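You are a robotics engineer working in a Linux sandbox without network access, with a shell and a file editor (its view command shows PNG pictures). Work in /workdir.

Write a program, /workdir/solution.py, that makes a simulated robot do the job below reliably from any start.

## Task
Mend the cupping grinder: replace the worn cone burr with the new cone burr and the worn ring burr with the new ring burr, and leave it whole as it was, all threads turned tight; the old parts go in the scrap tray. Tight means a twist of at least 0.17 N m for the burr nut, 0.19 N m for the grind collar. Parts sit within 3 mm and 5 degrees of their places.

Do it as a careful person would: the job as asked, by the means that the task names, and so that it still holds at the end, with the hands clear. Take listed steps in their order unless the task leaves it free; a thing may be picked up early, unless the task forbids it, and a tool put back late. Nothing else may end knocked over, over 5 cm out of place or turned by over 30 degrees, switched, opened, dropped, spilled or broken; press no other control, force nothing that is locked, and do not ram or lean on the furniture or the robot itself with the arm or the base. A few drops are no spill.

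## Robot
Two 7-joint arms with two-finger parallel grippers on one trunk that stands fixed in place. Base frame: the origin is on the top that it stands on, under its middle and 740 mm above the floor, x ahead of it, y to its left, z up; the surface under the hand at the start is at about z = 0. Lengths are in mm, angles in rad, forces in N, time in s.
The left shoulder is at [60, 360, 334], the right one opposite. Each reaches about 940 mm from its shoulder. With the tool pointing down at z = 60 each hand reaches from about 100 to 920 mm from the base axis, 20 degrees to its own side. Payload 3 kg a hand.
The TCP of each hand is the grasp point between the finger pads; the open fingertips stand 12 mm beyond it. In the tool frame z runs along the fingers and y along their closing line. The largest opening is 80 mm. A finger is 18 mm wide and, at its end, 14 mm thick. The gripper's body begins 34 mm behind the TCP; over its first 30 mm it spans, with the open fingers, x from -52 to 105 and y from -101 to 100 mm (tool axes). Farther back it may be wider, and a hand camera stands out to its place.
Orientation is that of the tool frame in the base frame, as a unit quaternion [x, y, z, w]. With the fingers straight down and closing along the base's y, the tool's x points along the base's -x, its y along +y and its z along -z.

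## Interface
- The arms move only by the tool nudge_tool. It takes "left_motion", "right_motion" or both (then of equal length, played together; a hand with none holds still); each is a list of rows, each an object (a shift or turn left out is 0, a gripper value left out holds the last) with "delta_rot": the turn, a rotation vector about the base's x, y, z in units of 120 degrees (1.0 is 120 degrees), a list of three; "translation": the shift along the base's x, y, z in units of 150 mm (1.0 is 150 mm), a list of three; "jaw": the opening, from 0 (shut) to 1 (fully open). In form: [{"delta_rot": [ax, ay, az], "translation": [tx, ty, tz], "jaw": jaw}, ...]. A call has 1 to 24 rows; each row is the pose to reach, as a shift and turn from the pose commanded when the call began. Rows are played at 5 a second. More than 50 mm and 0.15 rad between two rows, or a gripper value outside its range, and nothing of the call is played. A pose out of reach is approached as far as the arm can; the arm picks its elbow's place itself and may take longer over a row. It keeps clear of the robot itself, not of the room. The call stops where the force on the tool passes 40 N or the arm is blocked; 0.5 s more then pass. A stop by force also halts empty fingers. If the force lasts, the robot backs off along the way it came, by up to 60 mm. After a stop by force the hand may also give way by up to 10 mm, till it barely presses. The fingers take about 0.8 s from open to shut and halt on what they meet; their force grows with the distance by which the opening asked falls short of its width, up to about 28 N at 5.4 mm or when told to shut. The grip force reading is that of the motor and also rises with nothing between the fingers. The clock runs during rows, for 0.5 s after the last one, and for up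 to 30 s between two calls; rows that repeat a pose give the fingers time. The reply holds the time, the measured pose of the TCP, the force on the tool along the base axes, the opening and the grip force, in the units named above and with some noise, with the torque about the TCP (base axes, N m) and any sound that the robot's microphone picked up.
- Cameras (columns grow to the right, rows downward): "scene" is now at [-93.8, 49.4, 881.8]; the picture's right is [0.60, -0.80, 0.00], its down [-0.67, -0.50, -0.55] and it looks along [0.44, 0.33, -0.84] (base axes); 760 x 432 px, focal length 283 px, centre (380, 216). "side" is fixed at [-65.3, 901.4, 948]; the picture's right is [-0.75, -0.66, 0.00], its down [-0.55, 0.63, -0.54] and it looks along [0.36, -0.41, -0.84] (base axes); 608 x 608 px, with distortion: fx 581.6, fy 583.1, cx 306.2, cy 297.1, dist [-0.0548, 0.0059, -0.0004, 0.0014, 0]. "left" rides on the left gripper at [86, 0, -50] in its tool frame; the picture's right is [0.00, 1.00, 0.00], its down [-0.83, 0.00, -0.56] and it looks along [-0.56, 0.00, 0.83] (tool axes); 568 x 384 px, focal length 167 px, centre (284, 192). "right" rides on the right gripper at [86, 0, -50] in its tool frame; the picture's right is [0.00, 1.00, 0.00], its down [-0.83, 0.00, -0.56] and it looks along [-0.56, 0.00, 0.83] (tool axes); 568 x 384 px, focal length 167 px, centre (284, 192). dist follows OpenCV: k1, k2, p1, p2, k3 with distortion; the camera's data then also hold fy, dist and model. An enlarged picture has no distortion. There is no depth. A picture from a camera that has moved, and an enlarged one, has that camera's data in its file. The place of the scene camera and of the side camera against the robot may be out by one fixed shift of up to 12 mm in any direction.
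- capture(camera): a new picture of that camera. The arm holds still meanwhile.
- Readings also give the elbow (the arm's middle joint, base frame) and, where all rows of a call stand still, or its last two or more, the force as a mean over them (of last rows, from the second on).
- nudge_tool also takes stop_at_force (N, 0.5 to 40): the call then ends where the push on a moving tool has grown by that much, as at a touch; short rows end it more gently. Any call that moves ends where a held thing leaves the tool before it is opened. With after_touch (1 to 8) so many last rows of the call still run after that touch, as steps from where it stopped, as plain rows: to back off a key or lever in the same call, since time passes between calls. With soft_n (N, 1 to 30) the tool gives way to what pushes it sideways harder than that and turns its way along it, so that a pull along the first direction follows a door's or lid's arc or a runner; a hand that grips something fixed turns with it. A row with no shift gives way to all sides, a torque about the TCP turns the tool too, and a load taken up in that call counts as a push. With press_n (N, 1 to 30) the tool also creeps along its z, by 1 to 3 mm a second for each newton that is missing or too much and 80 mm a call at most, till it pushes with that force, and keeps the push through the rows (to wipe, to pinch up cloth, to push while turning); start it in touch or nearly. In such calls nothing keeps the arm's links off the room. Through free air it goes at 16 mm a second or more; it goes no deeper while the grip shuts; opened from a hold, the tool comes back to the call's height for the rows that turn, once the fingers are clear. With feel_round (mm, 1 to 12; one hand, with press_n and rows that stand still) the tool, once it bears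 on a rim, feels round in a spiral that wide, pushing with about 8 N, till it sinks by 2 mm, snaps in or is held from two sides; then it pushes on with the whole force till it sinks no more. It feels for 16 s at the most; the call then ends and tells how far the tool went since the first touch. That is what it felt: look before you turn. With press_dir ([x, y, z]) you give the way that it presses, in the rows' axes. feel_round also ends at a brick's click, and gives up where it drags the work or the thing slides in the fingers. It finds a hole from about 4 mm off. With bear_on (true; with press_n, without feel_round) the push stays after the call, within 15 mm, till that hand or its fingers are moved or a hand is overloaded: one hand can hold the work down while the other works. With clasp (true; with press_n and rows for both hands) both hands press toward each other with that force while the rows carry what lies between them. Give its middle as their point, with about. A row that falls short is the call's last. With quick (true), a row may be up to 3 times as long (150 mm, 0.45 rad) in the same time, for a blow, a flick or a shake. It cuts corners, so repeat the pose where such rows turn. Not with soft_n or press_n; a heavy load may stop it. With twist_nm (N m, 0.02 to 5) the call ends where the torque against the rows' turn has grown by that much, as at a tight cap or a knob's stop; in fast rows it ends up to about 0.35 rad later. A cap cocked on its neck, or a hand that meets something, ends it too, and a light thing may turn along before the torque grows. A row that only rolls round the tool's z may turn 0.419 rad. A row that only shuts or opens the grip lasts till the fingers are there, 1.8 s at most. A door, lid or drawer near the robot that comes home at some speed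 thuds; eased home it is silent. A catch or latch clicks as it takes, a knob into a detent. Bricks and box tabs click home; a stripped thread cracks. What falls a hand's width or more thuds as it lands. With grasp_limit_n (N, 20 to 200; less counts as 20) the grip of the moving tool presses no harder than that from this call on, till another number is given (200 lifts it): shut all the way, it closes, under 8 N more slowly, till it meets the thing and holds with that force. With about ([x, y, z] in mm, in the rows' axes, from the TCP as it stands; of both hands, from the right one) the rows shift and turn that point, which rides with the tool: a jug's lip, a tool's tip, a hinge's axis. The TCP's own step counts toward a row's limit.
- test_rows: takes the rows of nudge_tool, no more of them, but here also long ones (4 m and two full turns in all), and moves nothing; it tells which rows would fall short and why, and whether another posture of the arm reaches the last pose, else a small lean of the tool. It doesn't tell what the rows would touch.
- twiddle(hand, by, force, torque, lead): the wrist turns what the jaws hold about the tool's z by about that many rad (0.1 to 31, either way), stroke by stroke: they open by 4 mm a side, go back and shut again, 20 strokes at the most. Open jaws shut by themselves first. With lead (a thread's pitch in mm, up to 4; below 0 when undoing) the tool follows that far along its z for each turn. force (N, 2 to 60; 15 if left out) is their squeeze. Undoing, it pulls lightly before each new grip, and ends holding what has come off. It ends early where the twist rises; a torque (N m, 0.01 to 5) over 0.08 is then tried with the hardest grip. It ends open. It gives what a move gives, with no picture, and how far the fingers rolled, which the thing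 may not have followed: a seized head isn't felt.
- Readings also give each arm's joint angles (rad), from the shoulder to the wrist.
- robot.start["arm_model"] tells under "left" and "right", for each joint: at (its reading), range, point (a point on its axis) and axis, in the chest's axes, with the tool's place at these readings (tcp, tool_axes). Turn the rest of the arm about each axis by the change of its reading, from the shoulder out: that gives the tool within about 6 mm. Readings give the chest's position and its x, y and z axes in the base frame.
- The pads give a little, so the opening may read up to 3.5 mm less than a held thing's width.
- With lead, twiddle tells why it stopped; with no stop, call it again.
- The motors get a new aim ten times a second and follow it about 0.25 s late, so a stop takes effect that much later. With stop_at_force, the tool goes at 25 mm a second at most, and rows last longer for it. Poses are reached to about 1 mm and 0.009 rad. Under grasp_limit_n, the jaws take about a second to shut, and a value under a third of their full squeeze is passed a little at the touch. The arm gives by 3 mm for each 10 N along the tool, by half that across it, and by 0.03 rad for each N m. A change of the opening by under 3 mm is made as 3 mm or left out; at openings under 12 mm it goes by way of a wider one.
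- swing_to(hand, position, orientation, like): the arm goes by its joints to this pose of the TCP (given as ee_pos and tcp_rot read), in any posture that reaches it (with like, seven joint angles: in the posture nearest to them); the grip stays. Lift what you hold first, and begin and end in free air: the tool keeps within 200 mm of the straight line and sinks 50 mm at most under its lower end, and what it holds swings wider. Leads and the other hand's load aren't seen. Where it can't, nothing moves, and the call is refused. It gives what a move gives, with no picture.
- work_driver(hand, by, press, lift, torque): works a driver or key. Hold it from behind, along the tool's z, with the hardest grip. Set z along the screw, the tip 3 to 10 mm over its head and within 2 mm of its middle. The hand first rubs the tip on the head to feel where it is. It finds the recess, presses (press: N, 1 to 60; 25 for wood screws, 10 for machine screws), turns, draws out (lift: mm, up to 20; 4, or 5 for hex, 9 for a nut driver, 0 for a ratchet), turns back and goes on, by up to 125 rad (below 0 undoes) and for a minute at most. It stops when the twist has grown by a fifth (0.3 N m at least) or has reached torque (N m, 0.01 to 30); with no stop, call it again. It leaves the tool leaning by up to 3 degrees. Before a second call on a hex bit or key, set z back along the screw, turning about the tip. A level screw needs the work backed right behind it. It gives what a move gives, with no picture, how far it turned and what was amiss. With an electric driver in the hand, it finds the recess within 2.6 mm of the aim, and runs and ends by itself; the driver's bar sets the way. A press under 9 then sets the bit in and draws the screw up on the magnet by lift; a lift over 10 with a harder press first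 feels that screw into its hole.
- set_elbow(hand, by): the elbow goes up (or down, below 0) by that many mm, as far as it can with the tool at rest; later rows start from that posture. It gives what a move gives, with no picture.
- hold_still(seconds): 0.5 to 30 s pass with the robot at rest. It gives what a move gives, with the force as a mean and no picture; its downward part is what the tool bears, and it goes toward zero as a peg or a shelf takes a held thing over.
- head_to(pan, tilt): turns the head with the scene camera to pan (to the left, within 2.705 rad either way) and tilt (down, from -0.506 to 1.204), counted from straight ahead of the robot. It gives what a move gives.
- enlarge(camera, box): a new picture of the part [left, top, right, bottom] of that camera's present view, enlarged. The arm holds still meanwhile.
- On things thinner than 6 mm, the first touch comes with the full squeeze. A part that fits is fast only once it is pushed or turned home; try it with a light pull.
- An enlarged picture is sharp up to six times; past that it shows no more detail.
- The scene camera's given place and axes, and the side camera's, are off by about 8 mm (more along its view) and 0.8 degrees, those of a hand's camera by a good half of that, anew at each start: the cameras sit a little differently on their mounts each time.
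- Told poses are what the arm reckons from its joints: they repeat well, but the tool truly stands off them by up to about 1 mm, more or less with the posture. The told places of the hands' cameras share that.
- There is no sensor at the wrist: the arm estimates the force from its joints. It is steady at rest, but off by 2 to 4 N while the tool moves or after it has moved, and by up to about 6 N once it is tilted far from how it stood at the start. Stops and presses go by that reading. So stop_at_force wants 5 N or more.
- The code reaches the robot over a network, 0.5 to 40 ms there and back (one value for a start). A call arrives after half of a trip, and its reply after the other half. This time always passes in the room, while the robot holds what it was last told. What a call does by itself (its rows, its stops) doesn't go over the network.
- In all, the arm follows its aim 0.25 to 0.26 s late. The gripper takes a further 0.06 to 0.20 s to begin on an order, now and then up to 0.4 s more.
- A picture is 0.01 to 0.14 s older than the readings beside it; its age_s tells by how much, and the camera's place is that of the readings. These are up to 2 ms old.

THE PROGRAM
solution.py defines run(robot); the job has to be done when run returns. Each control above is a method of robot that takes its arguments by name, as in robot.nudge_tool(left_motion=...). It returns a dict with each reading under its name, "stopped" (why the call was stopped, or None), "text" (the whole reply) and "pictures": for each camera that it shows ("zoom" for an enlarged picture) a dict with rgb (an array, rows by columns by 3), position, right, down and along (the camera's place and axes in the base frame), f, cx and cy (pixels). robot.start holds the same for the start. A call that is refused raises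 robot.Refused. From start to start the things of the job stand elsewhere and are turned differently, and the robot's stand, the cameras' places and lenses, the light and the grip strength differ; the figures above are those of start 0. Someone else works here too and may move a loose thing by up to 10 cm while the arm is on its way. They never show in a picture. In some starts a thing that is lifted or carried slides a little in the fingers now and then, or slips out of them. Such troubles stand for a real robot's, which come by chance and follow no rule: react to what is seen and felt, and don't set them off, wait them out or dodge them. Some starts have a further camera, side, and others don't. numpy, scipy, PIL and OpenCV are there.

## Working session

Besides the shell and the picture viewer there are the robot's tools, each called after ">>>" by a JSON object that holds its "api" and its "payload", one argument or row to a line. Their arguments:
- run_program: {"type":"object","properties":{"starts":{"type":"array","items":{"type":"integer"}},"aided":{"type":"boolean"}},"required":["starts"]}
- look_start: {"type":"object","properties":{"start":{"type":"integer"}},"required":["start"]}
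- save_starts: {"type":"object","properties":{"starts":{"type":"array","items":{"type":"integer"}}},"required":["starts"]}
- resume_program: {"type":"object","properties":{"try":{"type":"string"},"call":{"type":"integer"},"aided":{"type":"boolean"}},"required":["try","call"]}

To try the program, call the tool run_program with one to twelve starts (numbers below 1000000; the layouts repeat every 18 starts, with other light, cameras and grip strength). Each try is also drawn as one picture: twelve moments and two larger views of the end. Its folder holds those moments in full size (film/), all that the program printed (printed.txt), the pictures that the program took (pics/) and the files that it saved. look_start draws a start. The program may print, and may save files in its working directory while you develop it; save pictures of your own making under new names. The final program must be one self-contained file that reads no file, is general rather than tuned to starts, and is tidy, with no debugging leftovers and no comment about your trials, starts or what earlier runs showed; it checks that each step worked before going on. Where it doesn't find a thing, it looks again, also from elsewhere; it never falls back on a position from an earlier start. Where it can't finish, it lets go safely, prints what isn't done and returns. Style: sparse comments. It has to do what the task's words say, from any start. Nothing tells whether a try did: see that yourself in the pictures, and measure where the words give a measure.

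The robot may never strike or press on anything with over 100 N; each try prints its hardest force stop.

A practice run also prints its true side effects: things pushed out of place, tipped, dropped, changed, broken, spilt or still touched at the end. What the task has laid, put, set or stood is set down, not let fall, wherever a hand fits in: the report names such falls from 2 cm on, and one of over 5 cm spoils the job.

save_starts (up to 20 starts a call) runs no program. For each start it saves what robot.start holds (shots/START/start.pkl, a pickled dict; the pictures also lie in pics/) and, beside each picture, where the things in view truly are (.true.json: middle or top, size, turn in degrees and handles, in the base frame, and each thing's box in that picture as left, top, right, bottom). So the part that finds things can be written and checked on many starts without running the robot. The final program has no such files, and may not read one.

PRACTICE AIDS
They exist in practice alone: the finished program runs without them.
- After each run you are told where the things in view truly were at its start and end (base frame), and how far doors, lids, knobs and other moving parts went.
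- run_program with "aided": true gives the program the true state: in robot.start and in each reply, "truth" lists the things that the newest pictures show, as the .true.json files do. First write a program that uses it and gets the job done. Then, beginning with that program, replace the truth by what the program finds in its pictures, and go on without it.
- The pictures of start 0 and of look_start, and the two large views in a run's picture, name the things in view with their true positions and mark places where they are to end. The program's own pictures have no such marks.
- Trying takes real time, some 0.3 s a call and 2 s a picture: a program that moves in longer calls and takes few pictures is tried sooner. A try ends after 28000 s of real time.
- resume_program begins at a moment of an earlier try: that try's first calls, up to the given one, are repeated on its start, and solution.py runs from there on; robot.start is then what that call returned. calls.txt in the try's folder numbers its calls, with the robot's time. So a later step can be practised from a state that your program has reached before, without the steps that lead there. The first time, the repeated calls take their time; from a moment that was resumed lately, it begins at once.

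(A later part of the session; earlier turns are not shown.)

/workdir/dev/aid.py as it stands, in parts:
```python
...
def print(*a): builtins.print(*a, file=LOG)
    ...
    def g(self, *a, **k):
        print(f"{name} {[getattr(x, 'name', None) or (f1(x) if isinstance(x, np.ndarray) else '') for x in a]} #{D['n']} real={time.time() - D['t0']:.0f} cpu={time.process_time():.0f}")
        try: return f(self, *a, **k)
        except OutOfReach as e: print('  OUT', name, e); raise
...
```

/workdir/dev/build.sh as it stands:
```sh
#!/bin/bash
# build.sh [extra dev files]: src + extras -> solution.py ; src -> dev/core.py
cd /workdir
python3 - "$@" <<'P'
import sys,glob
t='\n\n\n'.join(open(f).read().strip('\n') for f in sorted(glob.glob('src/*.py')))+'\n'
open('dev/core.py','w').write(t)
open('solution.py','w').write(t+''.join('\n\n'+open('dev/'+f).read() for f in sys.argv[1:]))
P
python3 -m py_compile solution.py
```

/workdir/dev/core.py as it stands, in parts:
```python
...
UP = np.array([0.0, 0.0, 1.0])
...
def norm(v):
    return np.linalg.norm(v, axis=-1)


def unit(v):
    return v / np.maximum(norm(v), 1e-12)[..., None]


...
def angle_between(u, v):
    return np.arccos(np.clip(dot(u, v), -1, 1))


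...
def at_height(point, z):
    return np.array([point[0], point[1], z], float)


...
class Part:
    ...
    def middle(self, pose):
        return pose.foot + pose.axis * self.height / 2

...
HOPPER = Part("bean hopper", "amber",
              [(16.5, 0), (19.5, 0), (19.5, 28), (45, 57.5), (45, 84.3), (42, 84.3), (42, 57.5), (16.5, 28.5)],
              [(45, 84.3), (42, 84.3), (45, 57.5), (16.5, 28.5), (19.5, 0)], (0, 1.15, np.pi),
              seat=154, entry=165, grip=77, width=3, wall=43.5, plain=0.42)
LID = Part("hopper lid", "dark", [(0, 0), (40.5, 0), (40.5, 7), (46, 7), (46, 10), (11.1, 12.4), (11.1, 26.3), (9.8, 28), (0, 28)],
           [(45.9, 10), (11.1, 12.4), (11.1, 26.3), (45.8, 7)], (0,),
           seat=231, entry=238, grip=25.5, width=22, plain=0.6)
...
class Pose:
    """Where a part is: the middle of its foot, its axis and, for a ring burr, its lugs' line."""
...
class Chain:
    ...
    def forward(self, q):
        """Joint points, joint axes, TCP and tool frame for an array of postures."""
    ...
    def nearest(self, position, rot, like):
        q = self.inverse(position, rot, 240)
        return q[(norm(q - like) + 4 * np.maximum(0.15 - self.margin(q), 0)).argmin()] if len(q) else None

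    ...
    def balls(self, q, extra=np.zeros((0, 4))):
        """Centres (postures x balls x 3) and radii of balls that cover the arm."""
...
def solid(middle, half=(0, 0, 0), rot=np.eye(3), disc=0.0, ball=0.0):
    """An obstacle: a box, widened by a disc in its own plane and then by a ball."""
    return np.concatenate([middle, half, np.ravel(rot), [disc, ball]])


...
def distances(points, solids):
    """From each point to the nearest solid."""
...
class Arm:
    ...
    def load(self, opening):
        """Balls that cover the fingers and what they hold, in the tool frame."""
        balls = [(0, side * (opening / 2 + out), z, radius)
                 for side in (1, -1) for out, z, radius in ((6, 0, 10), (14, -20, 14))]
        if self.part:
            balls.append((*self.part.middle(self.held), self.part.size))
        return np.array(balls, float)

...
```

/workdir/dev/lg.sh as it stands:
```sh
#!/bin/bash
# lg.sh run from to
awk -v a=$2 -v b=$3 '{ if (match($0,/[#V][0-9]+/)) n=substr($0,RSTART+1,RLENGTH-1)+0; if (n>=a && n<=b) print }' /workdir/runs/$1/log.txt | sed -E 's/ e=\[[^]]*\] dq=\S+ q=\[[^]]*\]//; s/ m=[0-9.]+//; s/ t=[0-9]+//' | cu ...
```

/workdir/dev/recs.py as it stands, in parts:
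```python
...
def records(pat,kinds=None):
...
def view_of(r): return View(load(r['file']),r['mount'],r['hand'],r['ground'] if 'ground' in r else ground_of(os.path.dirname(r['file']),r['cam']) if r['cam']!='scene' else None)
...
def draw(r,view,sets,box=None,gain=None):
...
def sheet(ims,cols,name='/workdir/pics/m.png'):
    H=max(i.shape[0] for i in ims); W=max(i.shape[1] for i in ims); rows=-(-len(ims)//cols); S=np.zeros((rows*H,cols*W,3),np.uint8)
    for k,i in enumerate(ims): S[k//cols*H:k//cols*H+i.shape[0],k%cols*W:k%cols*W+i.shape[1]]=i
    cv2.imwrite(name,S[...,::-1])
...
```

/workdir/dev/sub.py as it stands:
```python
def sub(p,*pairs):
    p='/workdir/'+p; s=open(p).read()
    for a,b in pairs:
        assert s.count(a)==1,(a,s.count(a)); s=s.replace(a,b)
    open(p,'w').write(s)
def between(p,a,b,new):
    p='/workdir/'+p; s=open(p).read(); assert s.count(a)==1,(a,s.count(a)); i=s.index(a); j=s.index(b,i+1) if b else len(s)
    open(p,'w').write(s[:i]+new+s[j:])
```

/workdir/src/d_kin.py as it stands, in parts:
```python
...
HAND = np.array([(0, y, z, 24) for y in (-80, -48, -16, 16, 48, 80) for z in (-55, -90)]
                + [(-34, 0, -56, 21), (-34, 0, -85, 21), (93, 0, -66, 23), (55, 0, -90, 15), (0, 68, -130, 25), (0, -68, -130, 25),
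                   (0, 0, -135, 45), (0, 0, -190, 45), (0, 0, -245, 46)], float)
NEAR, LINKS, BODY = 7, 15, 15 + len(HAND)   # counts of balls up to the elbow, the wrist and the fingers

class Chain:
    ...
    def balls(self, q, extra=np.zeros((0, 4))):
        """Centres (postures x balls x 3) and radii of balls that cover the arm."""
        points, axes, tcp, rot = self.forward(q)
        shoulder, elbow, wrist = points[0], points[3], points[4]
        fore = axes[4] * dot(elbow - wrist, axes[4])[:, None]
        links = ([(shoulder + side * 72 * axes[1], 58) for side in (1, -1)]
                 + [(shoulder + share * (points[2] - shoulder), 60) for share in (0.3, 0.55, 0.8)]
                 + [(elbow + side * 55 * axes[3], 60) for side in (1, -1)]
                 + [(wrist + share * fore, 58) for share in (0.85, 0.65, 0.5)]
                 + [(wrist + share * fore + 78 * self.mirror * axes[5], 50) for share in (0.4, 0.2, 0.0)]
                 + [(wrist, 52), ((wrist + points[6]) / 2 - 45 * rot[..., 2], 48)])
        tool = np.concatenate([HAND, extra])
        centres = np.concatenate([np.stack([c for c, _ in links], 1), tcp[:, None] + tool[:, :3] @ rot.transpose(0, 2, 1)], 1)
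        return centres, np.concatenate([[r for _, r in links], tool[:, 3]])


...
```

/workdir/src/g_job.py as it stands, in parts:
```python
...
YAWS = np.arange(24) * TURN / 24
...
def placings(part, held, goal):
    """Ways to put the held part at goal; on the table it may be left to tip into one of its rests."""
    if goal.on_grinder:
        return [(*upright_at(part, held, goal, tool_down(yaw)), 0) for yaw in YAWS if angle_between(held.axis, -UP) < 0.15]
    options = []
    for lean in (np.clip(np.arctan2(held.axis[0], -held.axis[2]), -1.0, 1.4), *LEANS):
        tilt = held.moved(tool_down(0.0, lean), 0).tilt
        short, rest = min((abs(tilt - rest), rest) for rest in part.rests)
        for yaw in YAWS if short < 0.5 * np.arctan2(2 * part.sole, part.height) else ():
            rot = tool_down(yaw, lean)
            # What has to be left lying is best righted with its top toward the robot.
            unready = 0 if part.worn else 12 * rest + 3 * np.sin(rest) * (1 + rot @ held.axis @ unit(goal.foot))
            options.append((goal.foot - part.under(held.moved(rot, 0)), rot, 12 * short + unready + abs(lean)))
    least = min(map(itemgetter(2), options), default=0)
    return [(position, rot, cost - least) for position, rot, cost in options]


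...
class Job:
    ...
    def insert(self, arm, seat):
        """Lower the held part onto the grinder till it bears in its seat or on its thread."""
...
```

```bash
cd /workdir; dev/lg.sh 043_start500019 270 380 200 | grep -v 'got=None' | grep -v 'n=[0-9]\{3,4\} ' | sed -E 's/ F=\[[^]]*\] Tz=\S+//; s/truth=.*err/err/' | cut -c1-190 | head -70; grep -n "#29[0-3] " runs/043_start500019/log.txt | cut -c1-330
```

```text
  #272 r swing p=[238.8 -4.9 360.1] yaw=0.36 tilt=0.00 o=80.0 g=0  
  V274 new cone burr n=35 half=18 s=0.53/0.52 got=[218.9 -42.0 8.7] tilt=1 err=[3.9 -1.0 -2.3]
confirm ['new cone burr', ''] #274 real=911 cpu=255
  #275 r swing p=[248.6 -68.7 360.3] yaw=2.40 tilt=0.00 o=80.0 g=0  
  V276 new cone burr n=35 half=18 s=0.54/0.52 got=[216.1 -40.7 11.0] tilt=180 err=[1.1 0.3 0.0]
take ['new cone burr', ''] #276 real=915 cpu=255
  #277 r swing p=[256.1 -63.9 52.6] yaw=-0.53 tilt=1.00 o=80.0 g=0  
  #279 r swing p=[255.8 -82.2 399.9] yaw=2.06 tilt=0.00 o=80.0 g=0  
  #280 r swing p=[163.1 -54.8 194.6] yaw=-2.88 tilt=0.80 o=80.0 g=0  
  #281 r swing p=[163.9 -54.7 74.6] yaw=-2.88 tilt=0.80 o=80.0 g=0  
  V282 new cone burr n=35 half=18 s=0.79/0.47000000000000003 got=[215.7 -41.2 11.6] tilt=180 err=[0.7 -0.2 0.6]
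  #283 r swing p=[163.3 -54.5 124.0] yaw=-2.88 tilt=0.80 o=80.0 g=0  
  #284 r swing p=[163.8 -54.5 194.9] yaw=-2.88 tilt=0.80 o=80.0 g=0  
  #285 r swing p=[239.3 -81.5 330.3] yaw=-1.04 tilt=1.00 o=80.0 g=0  
  #286 r swing p=[239.2 -81.1 52.9] yaw=-1.05 tilt=1.00 o=80.0 g=0  
  #288 r swing p=[275.5 -97.0 400.6] yaw=1.91 tilt=0.00 o=80.0 g=0  
  #288 REFUSED r [275.5 -97.0 400.6]->[142.1 -105.4 71.2] q=[1.53 -0.81 -0.50 2.52 -0.36 1.38 -0.67]->[2.29 -0.06 -1.18 2.98 -1.76 0.28 -0.66] None
  #289 r swing p=[272.9 -29.1 211.0] yaw=2.60 tilt=0.42 o=80.0 g=0  
  #289 REFUSED r [272.9 -29.1 211.0]->[142.1 -105.4 71.2] q=[1.93 -0.44 -0.86 2.74 -1.07 0.84 -0.66]->[2.29 -0.06 -1.18 2.98 -1.76 0.28 -0.66] None
  #290 r swing p=[213.3 -40.4 131.2] yaw=3.06 tilt=0.45 o=80.0 g=0  
  #290 REFUSED r [213.3 -40.4 131.2]->[142.1 -105.4 71.2] q=[2.11 -0.25 -1.03 2.86 -1.43 0.56 -0.65]->[2.29 -0.06 -1.18 2.98 -1.76 0.28 -0.66] None
  #291 r n4 d=[-71.4 -64.9 -60.0] rz=0.44 p=[159.6 -85.2 83.9] yaw=-2.90 tilt=0.37 o=80.0 g=0 STOP stopped in row 4 (right hand): the arm was blocked (arm near the robot's bod
  TROUBLE the right hand met something
recover ['new cone burr'] #291 real=958 cpu=265
  #292 r n2 d=[0.0 0.0 0.0] rz=0.00 jaw=80 p=[160.0 -84.7 84.2] yaw=-2.90 tilt=0.37 o=80.0 g=0  
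  #293 r n4 d=[-17.0 -5.7 46.7] rz=0.00 p=[157.6 -85.1 90.9] yaw=-2.90 tilt=0.37 o=80.0 g=0 STOP stopped in row 2 (right hand): the arm was blocked (arm near the robot's body)
search ['', '[215.7 -41.2 22.0]'] #293 real=960 cpu=265
  #294 r swing p=[248.7 -63.4 360.0] yaw=2.55 tilt=0.00 o=80.0 g=0  
  V296 new cone burr n=35 half=18 s=0.53/0.52 got=[216.1 -40.5 10.8] tilt=180 err=[1.1 0.5 -0.2]
confirm ['new cone burr', ''] #296 real=972 cpu=270
  #297 r swing p=[154.5 -6.3 360.4] yaw=2.64 tilt=0.01 o=80.0 g=0  
  V298 new cone burr n=35 half=18 s=0.61/0.52 got=[214.7 -39.8 8.6] tilt=2 err=[-0.3 1.2 -2.4]
take ['new cone burr', ''] #298 real=974 cpu=270
  #299 r swing p=[214.9 -39.9 74.8] yaw=-0.53 tilt=0.00 o=80.0 g=0  
  V300 new cone burr n=35 half=18 s=0.86/0.47000000000000003 got=[214.0 -40.7 12.4] tilt=179 err=[-1.0 0.3 1.4]
  #301 r swing p=[473.0 -213.0 187.3] yaw=-0.62 tilt=0.28 o=80.0 g=0  
  #302 r swing p=[374.5 -681.6 400.0] yaw=-0.86 tilt=0.00 o=80.0 g=0  
  #303 r swing p=[-100.2 -709.8 472.1] yaw=-1.20 tilt=0.00 o=80.0 g=0  
  #304 l swing p=[311.2 721.5 505.5] yaw=0.65 tilt=0.01 o=36.3 g=0  
  #305 l swing p=[458.3 326.2 520.0] yaw=0.09 tilt=0.01 o=36.3 g=0  
  #306 l swing p=[254.1 -63.5 53.0] yaw=-0.52 tilt=1.00 o=36.3 g=0  
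  V307 new cone burr n=35 half=18 s=0.86/0.47000000000000003 got=[216.5 -41.2 12.0] tilt=180 err=[1.5 -0.2 1.0]
  #308 l n2 d=[0.0 0.0 0.0] rz=0.00 jaw=43 p=[254.0 -63.4 52.8] yaw=-0.52 tilt=1.00 o=43.3 g=0  
  #309 l n1 d=[-17.8 11.1 -15.3] rz=0.00 p=[235.4 -52.9 38.0] yaw=-0.52 tilt=1.00 o=43.3 g=0  
  #310 l n6 d=[-16.0 9.3 -11.9] rz=0.00 stop_=7 p=[219.9 -42.9 26.1] yaw=-0.52 tilt=1.00 o=43.3 g=0  
  #311 l n2 d=[0.0 0.0 0.0] rz=0.00 jaw=0 p=[219.8 -43.0 26.2] yaw=-0.52 tilt=1.00 o=27.3 g=30  
  #312 l n5 d=[0.0 0.0 50.0] rz=0.00 p=[219.9 -43.1 75.8] yaw=-0.52 tilt=1.00 o=27.3 g=30  
  V313 held new cone burr s=0.88 moved=[1.2 -0.3 0.0] tilt=179.8 (was 179.9) err=[0.2 -1.0 -0.8] [216.0 -40.0 61.0] yaw=177 tilt=180 lug=90
lay_aside ['left', '', ''] #313 real=1011 cpu=275
  #314 l swing p=[405.9 160.8 520.0] yaw=-1.96 tilt=0.00 o=27.3 g=29  
  #315 l swing p=[439.3 293.8 67.0] yaw=-2.62 tilt=0.30 o=27.3 g=29  
  V316 held new cone burr s=0.94 moved=[0.3 0.9 0.5] tilt=105.5 (was 105.4) err=[1.5 1.2 -0.8] [427.0 287.0 58.0] yaw=93 tilt=105 lug=-51
set_down ['left', '[415.7 279.5 0.0]'] #316 real=1022 cpu=276
  #317 l n1 d=[-12.9 -7.5 -22.2] rz=0.00 p=[426.5 285.9 45.3] yaw=-2.62 tilt=0.30 o=27.3 g=29  
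  #318 l n6 d=[0.0 0.0 -21.0] rz=0.00 stop_=7 p=[425.6 286.1 24.0] yaw=-2.62 tilt=0.30 o=27.3 g=29  
  #319 l n6 d=[0.0 0.0 -12.0] rz=0.00 stop_=7 p=[426.1 286.1 20.0] yaw=-2.62 tilt=0.30 o=27.3 g=29 TOUCH 
  #320 l n2 d=[0.0 0.0 0.0] rz=0.00 jaw=36 p=[426.0 286.1 19.9] yaw=-2.62 tilt=0.30 o=36.3 g=0  
  #321 l n4 d=[12.8 7.4 47.8] rz=0.00 p=[438.6 294.0 67.8] yaw=-2.62 tilt=0.30 o=36.3 g=0  
  V322 new cone burr n=35 half=18 s=0.84/0.47000000000000003 got=[415.4 279.2 12.1] tilt=106 err=[1.4 0.2 0.1]
take ['new cone burr', ''] #322 real=1030 cpu=277
  #323 l swing p=[452.3 446.5 277.8] yaw=2.44 tilt=0.86 o=36.3 g=0  
  #324 l swing p=[385.4 261.8 60.1] yaw=0.52 tilt=0.50 o=36.3 g=0  
  V325 new cone burr n=35 half=18 s=0.86/0.47000000000000003 got=[414.7 278.3 12.0] tilt=105 err=[0.7 -0.7 -0.0]
  #326 l n2 d=[0.0 0.0 0.0] rz=0.00 jaw=32 p=[385.4 262.2 60.2] yaw=0.53 tilt=0.50 o=32.4 g=0  
  #327 l n1 d=[11.0 5.8 -24.7] rz=-0.00 p=[396.1 267.9 35.0] yaw=0.53 tilt=0.50 o=32.4 g=0  
  #328 l n6 d=[9.1 5.3 -19.3] rz=0.00 stop_=7 p=[405.2 273.3 16.4] yaw=0.53 tilt=0.50 o=32.4 g=0  
  #329 l n2 d=[0.0 0.0 0.0] rz=0.00 jaw=0 p=[405.2 273.3 16.3] yaw=0.53 tilt=0.50 o=16.8 g=29  
  #330 l n5 d=[0.0 0.0 50.0] rz=0.00 p=[405.2 273.1 66.7] yaw=0.53 tilt=0.50 o=16.8 g=29  
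  V331 held new cone burr s=0.87 moved=[-3.9 -0.9 2.2] tilt=105.5 (was 105.2) err=[0.6 -0.8 -0.3] [419.0 281.0 62.0] yaw=94 tilt=105 lug=-52
lay_aside ['left', '', ''] #331 real=1046 cpu=279
398:  #290 t=528 r swing e=[-0.5 0.0 0.2] dq=0.01 q=[2.11 -0.25 -1.03 2.86 -1.43 0.56 -0.65] p=[213.3 -40.4 131.2] yaw=3.06 tilt=0.45 F=[1.4 -0.5 2.4] Tz=0.01 o=80.0 g=0 m=0.18  
399:  #290 REFUSED r [213.3 -40.4 131.2]->[142.1 -105.4 71.2] q=[2.11 -0.25 -1.03 2.86 -1.43 0.56 -0.65]->[2.29 -0.06 -1.18 2.98 -1.76 0.28 -0.66] None
400:  #291 t=530 r n4 d=[-71.4 -64.9 -60.0] rz=0.44 p=[159.6 -85.2 83.9] yaw=-2.90 tilt=0.37 F=[1.4 -1.5 1.6] Tz=0.19 o=80.0 g=0 m=0.09 STOP stopped in row 4 (right hand): the arm was blocked (arm near the robot's body); the commanded pose is now the measured o 
402:recover ['new cone burr'] #291 real=958 cpu=265
403:  #292 t=531 r n2 d=[0.0 0.0 0.0] rz=0.00 jaw=80 p=[160.0 -84.7 84.2] yaw=-2.90 tilt=0.37 F=[1.2 -1.6 1.5] Tz=0.19 o=80.0 g=0 m=0.09  
404:  #293 t=532 r n4 d=[-17.0 -5.7 46.7] rz=0.00 p=[157.6 -85.1 90.9] yaw=-2.90 tilt=0.37 F=[1.9 -0.3 2.4] Tz=0.19 o=80.0 g=0 m=0.07 STOP stopped in row 2 (right hand): the arm was blocked (arm near the robot's body); the commanded pose is now the measured o right hand out of reach, approached as far as the arm can: row 2 (row 
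405:search ['', '[215.7 -41.2 22.0]'] #293 real=960 cpu=265
```

```bash
cd /workdir; dev/lg.sh 043_start500019 332 380 330 | grep -v 'n=[0-9]\{3,4\} ' | sed -E 's/ Tz=\S+//; s/truth=.*err/err/' | cut -c1-250 | head -42; grep -n "leaflet" runs/043_start500019/log.txt | cut -c1-200; grep MOUNT runs/043_start500019/log.txt | tail -1; ls runs/043_start500019 runs/043_start500019/film
```

```text
  #332 l swing p=[642.5 578.1 424.6] yaw=0.63 tilt=1.55 F=[-1.7 2.4 -0.3] o=16.8 g=29  
  #333 l swing p=[619.0 278.7 425.8] yaw=3.10 tilt=1.00 F=[1.6 1.4 -0.5] o=16.8 g=29  
  #334 l swing p=[309.5 -13.6 400.1] yaw=-2.62 tilt=0.00 F=[-0.5 2.4 -0.8] o=16.8 g=29  
  #335 l swing p=[356.5 -83.1 57.8] yaw=-2.62 tilt=1.00 F=[-1.0 1.6 0.6] o=16.8 g=29  
  V336 held new cone burr s=0.86 moved=[0.8 0.9 0.6] tilt=19.2 (was 19.2) err=[1.3 1.5 0.9] [359.0 -81.0 42.0] yaw=-1 tilt=19 lug=92
set_down ['left', '[395.7 -60.5 0.0]'] #336 real=1071 cpu=282
  #337 l n2 d=[35.6 20.6 -2.4] rz=0.00 p=[391.8 -62.1 55.1] yaw=-2.62 tilt=1.00 F=[-1.9 1.5 0.9] o=16.8 g=29  
  #338 l n6 d=[0.0 0.0 -21.0] rz=0.00 stop_=7 p=[392.0 -62.8 34.1] yaw=-2.62 tilt=1.00 F=[-0.9 2.6 0.8] o=16.8 g=29  
  #339 l n6 d=[0.0 0.0 -12.0] rz=0.00 stop_=7 p=[391.7 -62.7 30.8] yaw=-2.62 tilt=1.00 F=[-0.3 3.1 1.7] o=16.8 g=30 TOUCH 
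  #340 l n2 d=[0.0 0.0 0.0] rz=0.00 jaw=26 p=[391.8 -62.7 30.7] yaw=-2.62 tilt=1.00 F=[0.1 3.2 1.0] o=25.7 g=0  
  #341 l n4 d=[-36.6 -20.9 26.9] rz=0.00 p=[355.1 -83.2 57.4] yaw=-2.62 tilt=1.00 F=[0.3 2.7 0.5] o=25.7 g=0  
  V342 new cone burr n=35 half=18 s=0.80/0.47000000000000003 got=[394.7 -61.6 12.1] tilt=0 err=[1.7 -0.6 1.1]
take ['new cone burr', ''] #342 real=1080 cpu=283
  #343 l swing p=[394.6 -61.1 124.3] yaw=-0.79 tilt=0.00 F=[-1.1 0.7 -1.9] o=25.7 g=0  
  #344 l swing p=[394.4 -62.0 74.1] yaw=-0.79 tilt=0.00 F=[0.0 0.2 0.1] o=25.7 g=0  
  V345 new cone burr n=35 half=18 s=0.86/0.47000000000000003 got=[394.4 -62.1 11.5] tilt=0 err=[1.4 -1.1 0.5]
  #346 l n2 d=[0.0 0.0 0.0] rz=0.00 jaw=32 p=[394.3 -61.9 74.1] yaw=-0.79 tilt=0.00 F=[0.1 0.0 -0.1] o=31.6 g=0  
  #347 l n1 d=[-0.3 -0.4 -28.0] rz=0.00 p=[394.6 -63.6 47.8] yaw=-0.79 tilt=0.00 F=[-0.5 0.9 0.0] o=31.6 g=0  the left wrist leant on something, up to 11 N
  #348 l n1 d=[-0.2 1.6 -1.3] rz=0.00 p=[394.1 -63.1 47.3] yaw=-0.78 tilt=0.00 F=[-0.8 1.8 -0.2] o=31.6 g=0  the left wrist leant on something, up to 16 N
  #349 l n6 d=[0.0 0.0 -22.0] rz=0.00 stop_=7 p=[394.3 -67.7 43.0] yaw=-0.79 tilt=0.01 F=[-0.7 0.9 -0.1] o=31.6 g=0 STOP stopped in row 4 (left hand): the arm was blocked (hand on something outside); the commanded pose is now the measured on the left
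  #350 l n2 d=[0.1 5.7 31.5] rz=0.00 p=[394.1 -61.2 73.9] yaw=-0.79 tilt=0.01 F=[0.6 0.6 -1.1] o=31.6 g=0  the left wrist leant on something, up to 6 N | hardest press of base, trunk or arm so far: 44 N
  #351 l swing p=[394.6 -61.0 194.2] yaw=-0.79 tilt=0.01 F=[0.4 1.1 0.1] o=31.6 g=0  hardest press of base, trunk or arm so far: 44 N
  #352 l swing p=[394.9 -62.3 74.6] yaw=0.78 tilt=0.00 F=[-0.1 -0.2 0.0] o=31.6 g=0  hardest press of base, trunk or arm so far: 44 N
  V353 new cone burr n=35 half=18 s=0.86/0.47000000000000003 got=[394.4 -62.1 11.3] tilt=0 err=[1.4 -1.1 0.3]
  #354 l n2 d=[0.0 0.0 0.0] rz=0.00 jaw=32 p=[394.8 -62.3 74.8] yaw=0.78 tilt=0.00 F=[-0.1 -0.1 -0.1] o=31.6 g=0  hardest press of base, trunk or arm so far: 44 N
  #355 l n1 d=[-0.0 -0.2 -28.0] rz=0.00 p=[394.7 -61.6 46.3] yaw=0.78 tilt=0.00 F=[-1.5 0.8 -0.2] o=31.6 g=0  hardest press of base, trunk or arm so far: 44 N
  #356 l n6 d=[0.0 0.0 -22.0] rz=0.00 stop_=7 p=[395.1 -69.2 37.9] yaw=0.78 tilt=0.02 F=[-0.5 1.1 -0.6] o=31.6 g=0 STOP stopped in row 6 (left hand): the arm was blocked (hand on something outside); the commanded pose is now the measured on the left 
  #357 l n2 d=[-0.8 7.0 36.6] rz=0.00 p=[393.8 -61.1 73.5] yaw=0.78 tilt=0.02 F=[0.1 -0.1 -1.4] o=31.6 g=0  the left wrist leant on something, up to 6 N | hardest press of base, trunk or arm so far: 53 N
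  #358 l swing p=[394.1 -61.7 195.1] yaw=-0.27 tilt=0.00 F=[0.2 1.2 -1.3] o=31.6 g=0  hardest press of base, trunk or arm so far: 53 N
  #359 l swing p=[394.6 -61.7 74.0] yaw=-0.26 tilt=0.00 F=[-0.5 1.5 -0.4] o=31.6 g=0  hardest press of base, trunk or arm so far: 53 N
  V360 new cone burr n=35 half=18 s=0.94/0.47000000000000003 got=[394.1 -61.0 10.6] tilt=1 err=[1.1 -0.0 -0.4]
  #361 l n2 d=[0.0 0.0 0.0] rz=0.00 jaw=32 p=[394.6 -61.9 74.2] yaw=-0.26 tilt=0.00 F=[-0.6 1.4 -0.3] o=31.6 g=0  hardest press of base, trunk or arm so far: 53 N
  #362 l n1 d=[-0.3 1.2 -28.0] rz=0.00 p=[394.0 -62.8 47.9] yaw=-0.26 tilt=0.01 F=[-0.3 1.2 -1.3] o=31.6 g=0  the left wrist leant on something, up to 14 N | hardest press of base, trunk or arm so far: 53 N
  #363 l n1 d=[0.0 1.8 -1.4] rz=0.00 p=[393.3 -62.8 47.5] yaw=-0.26 tilt=0.00 F=[-0.3 1.2 -1.4] o=31.6 g=0  the left wrist leant on something, up to 20 N | hardest press of base, trunk or arm so far: 53 N
  #364 l n6 d=[0.0 0.0 -22.0] rz=0.00 stop_=7 p=[393.6 -65.3 46.0] yaw=-0.26 tilt=0.01 F=[-1.1 2.0 -0.1] o=31.6 g=0 STOP stopped in row 3 (left hand): the arm was blocked (hand on something outside); the commanded pose is now the measured on the left
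  #365 l n1 d=[0.4 4.3 28.5] rz=0.00 p=[394.5 -60.2 73.4] yaw=-0.26 tilt=0.01 F=[0.3 1.2 -1.3] o=31.6 g=0  the left wrist leant on something, up to 6 N | hardest press of base, trunk or arm so far: 53 N
  #366 l swing p=[407.6 -107.2 205.0] yaw=-1.31 tilt=0.26 F=[-0.9 0.3 -1.1] o=31.6 g=0  hardest press of base, trunk or arm so far: 53 N
  #367 l swing p=[394.3 -60.6 73.8] yaw=-1.83 tilt=0.01 F=[-0.3 1.2 0.7] o=31.6 g=0  hardest press of base, trunk or arm so far: 53 N
  V368 new cone burr n=35 half=18 s=0.85/0.47000000000000003 got=[394.2 -61.8 10.7] tilt=1 err=[1.2 -0.8 -0.3]
  #369 l n2 d=[0.0 0.0 0.0] rz=0.00 jaw=32 p=[394.2 -60.8 74.1] yaw=-1.83 tilt=0.00 F=[-0.3 1.2 0.6] o=31.6 g=0  hardest press of base, trunk or arm so far: 53 N
  #370 l n1 d=[0.1 -0.7 -28.0] rz=-0.00 p=[394.1 -63.1 47.7] yaw=-1.83 tilt=0.01 F=[0.1 -0.1 0.4] o=31.6 g=0  the left wrist leant on something, up to 12 N | hardest press of base, trunk or arm so far: 53 N
  #371 l n1 d=[0.0 1.4 -1.2] rz=0.00 p=[393.9 -62.7 47.3] yaw=-1.84 tilt=0.01 F=[-0.8 0.9 0.5] o=31.6 g=0  the left wrist leant on something, up to 15 N | hardest press of base, trunk or arm so far: 53 N
45:  V38 leaflet ('[598.0 -19.3 0.0]', -96) [587.0 -20.0 133.0] yaw=-94 tilt=0
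  MOUNT [-1.57 4.39 -5.94 0.32 0.36 0.33] at=[355.72 99.52 241.00] miss=[0.3 0.3 0.3 0.4 0.3 0.1]
runs/043_start500019:
calls.txt
film
film.png
log.txt
pics
printed.txt
rec.pkl
solution.py
states.pkl

runs/043_start500019/film:
00_0s.png
01_27s.png
02_67s.png
03_93s.png
04_118s.png
05_170s.png
06_213s.png
07_307s.png
08_382s.png
09_475s.png
10_658s.png
11_727s.png
```

```bash
cd /workdir; grep -E "#(344|352|359|367) " runs/043_start500019/log.txt | cut -c1-200; sed -n '344,350p' runs/043_start500019/calls.txt | cut -c1-200; grep -l "leant on" runs/*/log.txt | head -30; cat dev/v0.py | head -30
```

```text
  #344 t=626 l swing e=[-0.2 -0.4 -0.4] dq=0.06 q=[1.24 0.45 -0.32 2.25 0.30 0.48 -0.10] p=[394.4 -62.0 74.1] yaw=-0.79 tilt=0.00 F=[0.0 0.2 0.1] Tz=0.06 o=25.7 g=0 m=0.79  
  #352 t=635 l swing e=[0.5 -0.3 0.1] dq=0.01 q=[1.35 0.47 -0.42 2.24 0.39 0.51 1.41] p=[394.9 -62.3 74.6] yaw=0.78 tilt=0.00 F=[-0.1 -0.2 0.0] Tz=0.24 o=31.6 g=0 m=0.67  hardest press of base, trunk 
  #359 t=643 l swing e=[0.3 0.5 -0.5] dq=0.03 q=[1.26 0.45 -0.33 2.24 0.32 0.49 0.41] p=[394.6 -61.7 74.0] yaw=-0.26 tilt=0.00 F=[-0.5 1.5 -0.4] Tz=0.21 o=31.6 g=0 m=0.79  hardest press of base, trunk
  #367 t=652 l swing e=[0.3 0.4 -0.7] dq=0.06 q=[1.25 0.45 -0.33 2.25 0.31 0.48 -1.16] p=[394.3 -60.6 73.8] yaw=-1.83 tilt=0.01 F=[-0.3 1.2 0.7] Tz=0.18 o=31.6 g=0 m=0.79  hardest press of base, trunk
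344 625.5 s swing_to
345 625.6 s enlarge
346 627.0 s nudge_tool
347 627.7 s nudge_tool
348 628.4 s nudge_tool
349 629.7 s nudge_tool
350 630.6 s nudge_tool
runs/026_start63/log.txt
runs/043_start500019/log.txt
import numpy as np, cv2, json, glob
from PIL import Image
from scipy.optimize import least_squares
from scipy.spatial.transform import Rotation as Rot
np.set_printoptions(precision=2, suppress=True, linewidth=160)
def load(f):
    j=json.load(open(f[:-4]+'.json')); j={k:(np.array(v) if isinstance(v,list) else v) for k,v in j.items()}; j['rgb']=np.array(Image.open(f).convert('RGB')); return j
def cam(p,m):
    R=np.array([p['right'],p['down'],p['along']]).T; R=Rot.from_matrix(R).as_matrix()
    return p['position']+R@m[:3], R@Rot.from_rotvec(m[3:6]/100).as_matrix()
def pr(p,m,X):
    c,R=cam(p,m); d=(X-c)@R; return d[...,:2]/d[...,2:]*p['f']+[p['cx']-.5,p['cy']-.5]
def circ(c,r,z,a): return np.stack([c[0]+r*np.cos(a),c[1]+r*np.sin(a),z+0*a],-1)
def edges(p,m,c,r,z,k):
    a=np.linspace(0,2*np.pi,120,endpoint=False); u=pr(p,m,circ(c,r,z,a)); t=pr(p,m,circ(c,r,z,a+.01))-u; n=t[:,::-1]*[1,-1]; n/=np.linalg.norm(n,axis=1)[:,None]
    s=np.arange(-k,k+.1,.5); P=(u[:,None]+s[None,:,None]*n[:,None]).astype(np.float32)
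    im=cv2.GaussianBlur(p['rgb'].astype(np.float32),(0,0),1); v=cv2.remap(im,P[...,0],P[...,1],cv2.INTER_LINEAR,borderValue=(np.nan,)*3)
    g=np.nan_to_num(np.linalg.norm(np.gradient(v,axis=1),axis=2)); i=g.argmax(1); ok=(g.max(1)>2.0)&(i>0)&(i<len(s)-1)
    return a[ok],P[np.arange(120),i][ok],n[ok]
```

View /workdir/runs/043_start500019/film/10_658s.png

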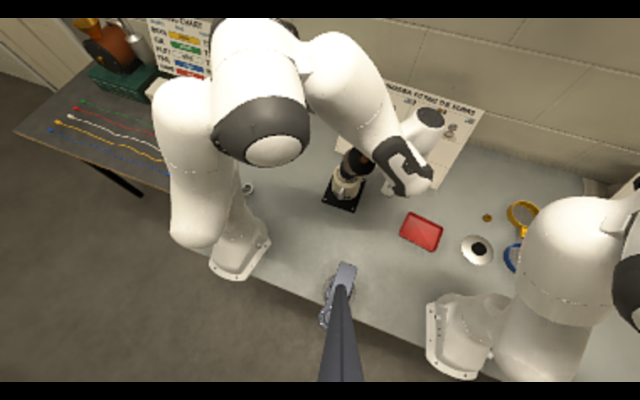

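```bash
cd /workdir/dev; cat > t8.py <<'E'
from recs import *
S=pickle.load(open('/workdir/runs/043_start500019/states.pkl','rb')); st=S[0]['start']
ch=Chain(st['arm_model']['left'],np.array(st['chest position']))
axis=np.array([355.72,99.52,0])
sol=[solid(p.middle(Pose(at_height(axis,p.seat))),(0,0,p.height/2),np.eye(3),p.radius) for p in (HOPPER,LID)]
for q in ([1.24,0.45,-0.32,2.25,0.30,0.48,-0.10],[1.35,0.47,-0.42,2.24,0.39,0.51,1.41]):
    q=np.array(q); _,_,tcp,rot=ch.forward(q)
    for z in (74,48,24.5):
        qq=ch.nearest(at_height([394.4,-62],z),rot[0],q); c,r=ch.balls(qq); g=distances(c,sol)[0]-r
        print(z,qq,'gap',g[7:15],'hand',g[15:].min())
    print(c[0,7:15]); print(ch.forward(qq)[0][:,0]); print(ch.forward(qq)[1][:,0])
print(S[0]['poses'].keys(), [s['n'] for s in S])
E
python3 t8.py; grep -n "leant on" /workdir/runs/026_start63/log.txt | cut -c1-260 | head -3
```

```text
74 [ 1.23  0.45 -0.3   2.25  0.28  0.48 -0.08] gap [268.47 196.47 143.78 156.06 108.62  87.89  14.22  40.25] hand 33.5461511269233
48 [ 1.24  0.52 -0.3   2.23  0.35  0.44 -0.13] gap [249.33 177.07 124.32 143.23 101.64  91.1   14.32  40.81] hand 44.84472985237113
24.5 [ 1.18  0.57 -0.24  2.21  0.35  0.39 -0.13] gap [229.93 157.51 104.82 128.82  93.65  91.1   14.32  41.17] hand 60.884579398590915
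[[225.55  67.66 533.15]
 [248.86  49.76 462.18]
 [266.35  36.33 408.95]
 [230.46 -34.45 373.45]
 [253.77 -52.35 302.48]
 [277.09 -70.25 231.51]
 [324.63  -8.42 231.52]
 [359.49 -35.24 223.01]]
[[ 60.1  360.   333.9 ]
 [ 60.1  360.   333.9 ]
 [124.42 201.95 599.85]
 [168.29 147.03 556.67]
 [324.63  -8.42 231.52]
 [324.63  -8.42 231.52]
 [394.39 -62.05 124.5 ]]
[[ 0.    0.   -1.  ]
 [ 0.93  0.38  0.  ]
 [-0.2   0.5  -0.84]
 [ 0.82  0.55  0.13]
 [-0.3   0.23  0.92]
 [ 0.61  0.79  0.  ]
 [-0.   -0.    1.  ]]
74 [ 1.37  0.47 -0.43  2.23  0.4   0.52  1.41] gap [271.4  199.69 147.4  163.62 117.58  97.15  21.83  44.51] hand 38.03007912876389
48 [ 1.32  0.53 -0.38  2.22  0.43  0.47  1.38] gap [251.75 179.84 127.55 149.3  108.65  97.83  20.19  44.3 ] hand 39.870176314433785
24.5 [ 1.29  0.59 -0.34  2.2   0.47  0.43  1.36] gap [233.59 161.76 109.85 137.84 103.69 100.24  22.2   45.47] hand 44.732204158840986
[[209.3   55.79 530.32]
 [235.8   38.94 460.22]
 [255.67  26.31 407.64]
 [226.62 -47.66 372.36]
 [253.11 -64.51 302.25]
 [279.6  -81.36 232.15]
 [321.9  -15.82 232.37]
 [358.79 -39.61 223.43]]
[[ 60.1  360.   333.9 ]
 [ 60.1  360.   333.9 ]
 [108.72 190.61 596.17]
 [153.08 136.19 552.88]
 [321.9  -15.82 232.37]
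 [321.9  -15.82 232.37]
 [395.1  -62.72 124.49]]
[[ 0.    0.   -1.  ]
 [ 0.96  0.28  0.  ]
 [-0.15  0.54 -0.83]
 [ 0.83  0.53  0.19]
 [-0.34  0.22  0.91]
 [ 0.54  0.84  0.  ]
 [ 0.01 -0.01  1.  ]]
dict_keys(['hopper lid', 'bean hopper', 'grind collar', 'worn ring burr', 'burr nut', 'worn cone burr', 'new ring burr', 'new cone burr']) [276]
72:  #58 t=84 l n6 d=[0.0 0.0 -21.0] rz=0.00 stop_=7 p=[348.2 166.0 48.0] yaw=0.79 tilt=0.01 F=[1.6 0.6 -0.4] Tz=-0.25 o=21.1 g=33 m=0.28 STOP stopped in row 4 (left hand): the arm was blocked (forearm on something outside); the commanded pose is now the measu
```

```bash
cd /workdir; python3 - <<'E'
import sys; sys.path.insert(0,'dev')
from sub import *
sub('src/d_kin.py',("NEAR, LINKS, BODY = 7, 15, 15 + len(HAND) ","NEAR, LINKS, BODY = 7, 16, 16 + len(HAND) "),
 ("+ [(wrist, 52), ((wrist","+ [(wrist, 52), (wrist - 24 * self.mirror * axes[5], 56), ((wrist"))
sub('src/g_job.py',("""        for yaw in YAWS if short < 0.5 * np.arctan2(2 * part.sole, part.height) else ():""",
"""        stable = np.arctan2(part.height, 2 * part.radius) if np.sin(rest) > 0.1 else np.arctan2(2 * part.sole, part.height)
        for yaw in YAWS if short < stable / 2 else ():"""))
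E
dev/build.sh; cd dev; cat > t9.py <<'E'
from recs import *
for r in records('043_start5000[12][50]',['part']):
    if 'collar' in r['part'] and r['t'] and (r['t']['tilt'] or 0)>60 and r['half']==18 and r['poses']:
        v=view_of(r); c=np.array(r['t']['centre']); g=r['got']
        print(r['run'][-6:],r['n'],r['t']['centre'],r['t']['tilt'],'dist %.0f'%norm(v.eye-c),'elev %.0f'%np.degrees(angle_between(unit(v.eye-c),UP)),'s %.2f'%r['s'],g and np.degrees(angle_between(g[1],UP)).round())
E
python3 t9.py
```

```text
500015 167 [276.0, -103.0, 29.0] 90 dist 158 elev 59 s 0.56 90.0
500015 171 [276.0, -103.0, 29.0] 90 dist 433 elev 25 s 0.70 90.0
500015 173 [276.0, -103.0, 29.0] 90 dist 394 elev 3 s 0.81 90.0
500015 176 [276.0, -103.0, 29.0] 90 dist 151 elev 22 s 0.77 91.0
500015 191 [416.0, 62.0, 21.0] 180 dist 151 elev 65 s 0.69 179.0
500015 193 [416.0, 62.0, 21.0] 180 dist 153 elev 35 s 0.52 0.0
500020 171 [128.0, 106.0, 29.0] 90 dist 152 elev 59 s 0.58 90.0
500020 177 [128.0, 106.0, 29.0] 90 dist 145 elev 61 s 0.60 89.0
500020 192 [464.0, -12.0, 30.0] 90 dist 142 elev 61 s 0.86 90.0
500020 194 [464.0, -12.0, 30.0] 90 dist 146 elev 61 s 0.73 89.0
500020 211 [125.0, 109.0, 29.0] 90 dist 145 elev 49 s 0.91 90.0
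500020 221 [125.0, 109.0, 29.0] 90 dist 140 elev 43 s 0.58 90.0
500020 225 [125.0, 109.0, 29.0] 90 dist 142 elev 44 s 0.65 90.0
500020 228 [125.0, 109.0, 29.0] 90 dist 140 elev 43 s 0.60 90.0
500020 232 [125.0, 109.0, 29.0] 90 dist 142 elev 44 s 0.62 90.0
500020 236 [125.0, 109.0, 29.0] 90 dist 140 elev 43 s 0.59 89.0
500020 253 [465.0, -13.0, 21.0] 180 dist 147 elev 23 s 0.53 180.0
500020 260 [465.0, -13.0, 21.0] 180 dist 152 elev 27 s 0.55 180.0
500020 276 [130.0, 106.0, 30.0] 90 dist 150 elev 59 s 0.52 89.0
500020 280 [130.0, 106.0, 30.0] 90 dist 343 elev 18 s 0.78 91.0
500020 282 [130.0, 106.0, 30.0] 90 dist 407 elev 18 s 0.75 90.0
500020 286 [130.0, 106.0, 30.0] 90 dist 144 elev 61 s 0.68 90.0
500020 296 [156.0, 93.0, 21.0] 180 dist 154 elev 20 s 0.34 None
500020 299 [156.0, 93.0, 21.0] 180 dist 182 elev 11 s 0.28 None
500020 302 [156.0, 93.0, 21.0] 180 dist 408 elev 14 s 0.46 None
500020 303 [156.0, 93.0, 21.0] 180 dist 408 elev 14 s 0.57 88.0
500020 305 [156.0, 93.0, 21.0] 180 dist 511 elev 40 s 0.29 None
500020 307 [156.0, 93.0, 21.0] 180 dist 447 elev 28 s 0.29 None
500020 309 [156.0, 93.0, 21.0] 180 dist 448 elev 28 s 0.36 None
500020 310 [156.0, 93.0, 21.0] 180 dist 448 elev 28 s 0.00 None
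500020 311 [156.0, 93.0, 21.0] 180 dist 448 elev 28 s 0.00 None
500020 315 [156.0, 93.0, 21.0] 180 dist 399 elev 8 s 0.29 None
500020 316 [156.0, 93.0, 21.0] 180 dist 399 elev 8 s 0.00 None
500020 320 [156.0, 93.0, 21.0] 180 dist 532 elev 42 s 0.00 None
500020 328 [156.0, 93.0, 21.0] 180 dist 616 elev 50 s 0.39 None
500020 327 [156.0, 93.0, 21.0] 180 dist 616 elev 50 s 0.24 None
500020 342 [156.0, 93.0, 21.0] 180 dist 699 elev 56 s 0.40 None
500020 343 [156.0, 93.0, 21.0] 180 dist 699 elev 56 s 0.00 None
500020 346 [156.0, 93.0, 21.0] 180 dist 585 elev 48 s 0.00 None
500020 351 [156.0, 93.0, 21.0] 180 dist 457 elev 31 s 0.34 179.0
500020 352 [156.0, 93.0, 21.0] 180 dist 457 elev 31 s 0.35 None
500020 354 [156.0, 93.0, 21.0] 180 dist 457 elev 31 s 0.49 88.0
500020 356 [156.0, 93.0, 21.0] 180 dist 443 elev 28 s 0.48 91.0
500020 358 [156.0, 93.0, 21.0] 180 dist 402 elev 13 s 0.38 None
500020 360 [156.0, 93.0, 21.0] 180 dist 402 elev 13 s 0.46 None
500020 361 [156.0, 93.0, 21.0] 180 dist 402 elev 13 s 0.26 None
500020 362 [156.0, 93.0, 21.0] 180 dist 402 elev 13 s 0.41 None
500020 364 [156.0, 93.0, 21.0] 180 dist 402 elev 13 s 0.23 None
500020 365 [156.0, 93.0, 21.0] 180 dist 402 elev 13 s 0.00 None
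500020 367 [156.0, 93.0, 21.0] 180 dist 402 elev 13 s 0.00 None
500020 371 [156.0, 93.0, 21.0] 180 dist 401 elev 12 s 0.32 None
500020 370 [156.0, 93.0, 21.0] 180 dist 401 elev 12 s 0.00 None
500020 373 [156.0, 93.0, 21.0] 180 dist 401 elev 12 s 0.34 None
500020 374 [156.0, 93.0, 21.0] 180 dist 401 elev 12 s 0.36 None
500020 375 [156.0, 93.0, 21.0] 180 dist 401 elev 12 s 0.32 None
500020 379 [156.0, 93.0, 21.0] 180 dist 508 elev 40 s 0.29 None
500020 380 [156.0, 93.0, 21.0] 180 dist 508 elev 40 s 0.00 None
500020 382 [156.0, 93.0, 21.0] 180 dist 416 elev 20 s 0.26 None
500020 384 [156.0, 93.0, 21.0] 180 dist 459 elev 31 s 0.33 90.0
500020 385 [156.0, 93.0, 21.0] 180 dist 459 elev 31 s 0.33 None
500020 384 [156.0, 93.0, 21.0] 180 dist 459 elev 31 s 0.29 None
500020 389 [156.0, 93.0, 21.0] 180 dist 489 elev 37 s 0.00 None
500020 391 [156.0, 93.0, 21.0] 180 dist 606 elev 50 s 0.34 180.0
500020 392 [156.0, 93.0, 21.0] 180 dist 606 elev 50 s 0.33 None
500020 391 [156.0, 93.0, 21.0] 180 dist 606 elev 50 s 0.00 None
500020 397 [156.0, 93.0, 21.0] 180 dist 648 elev 53 s 0.34 None
500020 398 [156.0, 93.0, 21.0] 180 dist 648 elev 53 s 0.34 None
500020 399 [156.0, 93.0, 21.0] 180 dist 648 elev 53 s 0.54 90.0
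500020 401 [156.0, 93.0, 21.0] 180 dist 713 elev 57 s 0.33 None
500020 403 [156.0, 93.0, 21.0] 180 dist 679 elev 55 s 0.33 None
500020 405 [156.0, 93.0, 21.0] 180 dist 559 elev 46 s 0.35 90.0
500020 406 [156.0, 93.0, 21.0] 180 dist 559 elev 46 s 0.00 None
500020 405 [156.0, 93.0, 21.0] 180 dist 559 elev 46 s 0.00 None
500020 409 [156.0, 93.0, 21.0] 180 dist 792 elev 61 s 0.00 None
500020 414 [156.0, 93.0, 21.0] 180 dist 558 elev 46 s 0.00 None
500020 415 [156.0, 93.0, 21.0] 180 dist 558 elev 46 s 0.34 90.0
500020 416 [156.0, 93.0, 21.0] 180 dist 558 elev 46 s 0.32 None
500020 418 [156.0, 93.0, 21.0] 180 dist 558 elev 46 s 0.39 None
500020 420 [156.0, 93.0, 21.0] 180 dist 558 elev 46 s 0.34 None
500020 421 [156.0, 93.0, 21.0] 180 dist 558 elev 46 s 0.00 None
500020 419 [156.0, 93.0, 21.0] 180 dist 558 elev 46 s 0.29 None
500020 426 [156.0, 93.0, 21.0] 180 dist 448 elev 29 s 0.59 0.0
500020 428 [156.0, 93.0, 21.0] 180 dist 461 elev 32 s 0.60 0.0
500020 451 [156.0, 93.0, 21.0] 180 dist 146 elev 36 s 0.55 0.0
```

```bash
cd /workdir/dev; cat > t9.py <<'E'
from recs import *
ims=[]
want={'500015':(191,193),'500020':(253,260,296,299,302,451)}
seen=set()
for r in records('043_start5000[12][50]',['part']):
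    if r['n'] in want.get(r['run'][-6:],()) and (r['run'],r['n']) not in seen:
        seen.add((r['run'],r['n']))
        v=view_of(r); c=np.array(r['t']['centre'],float)
        ims.append(draw(r,v,[],(c,42),0.45))
sheet(ims,4)
E
python3 t9.py
```

```text
(no output)
```

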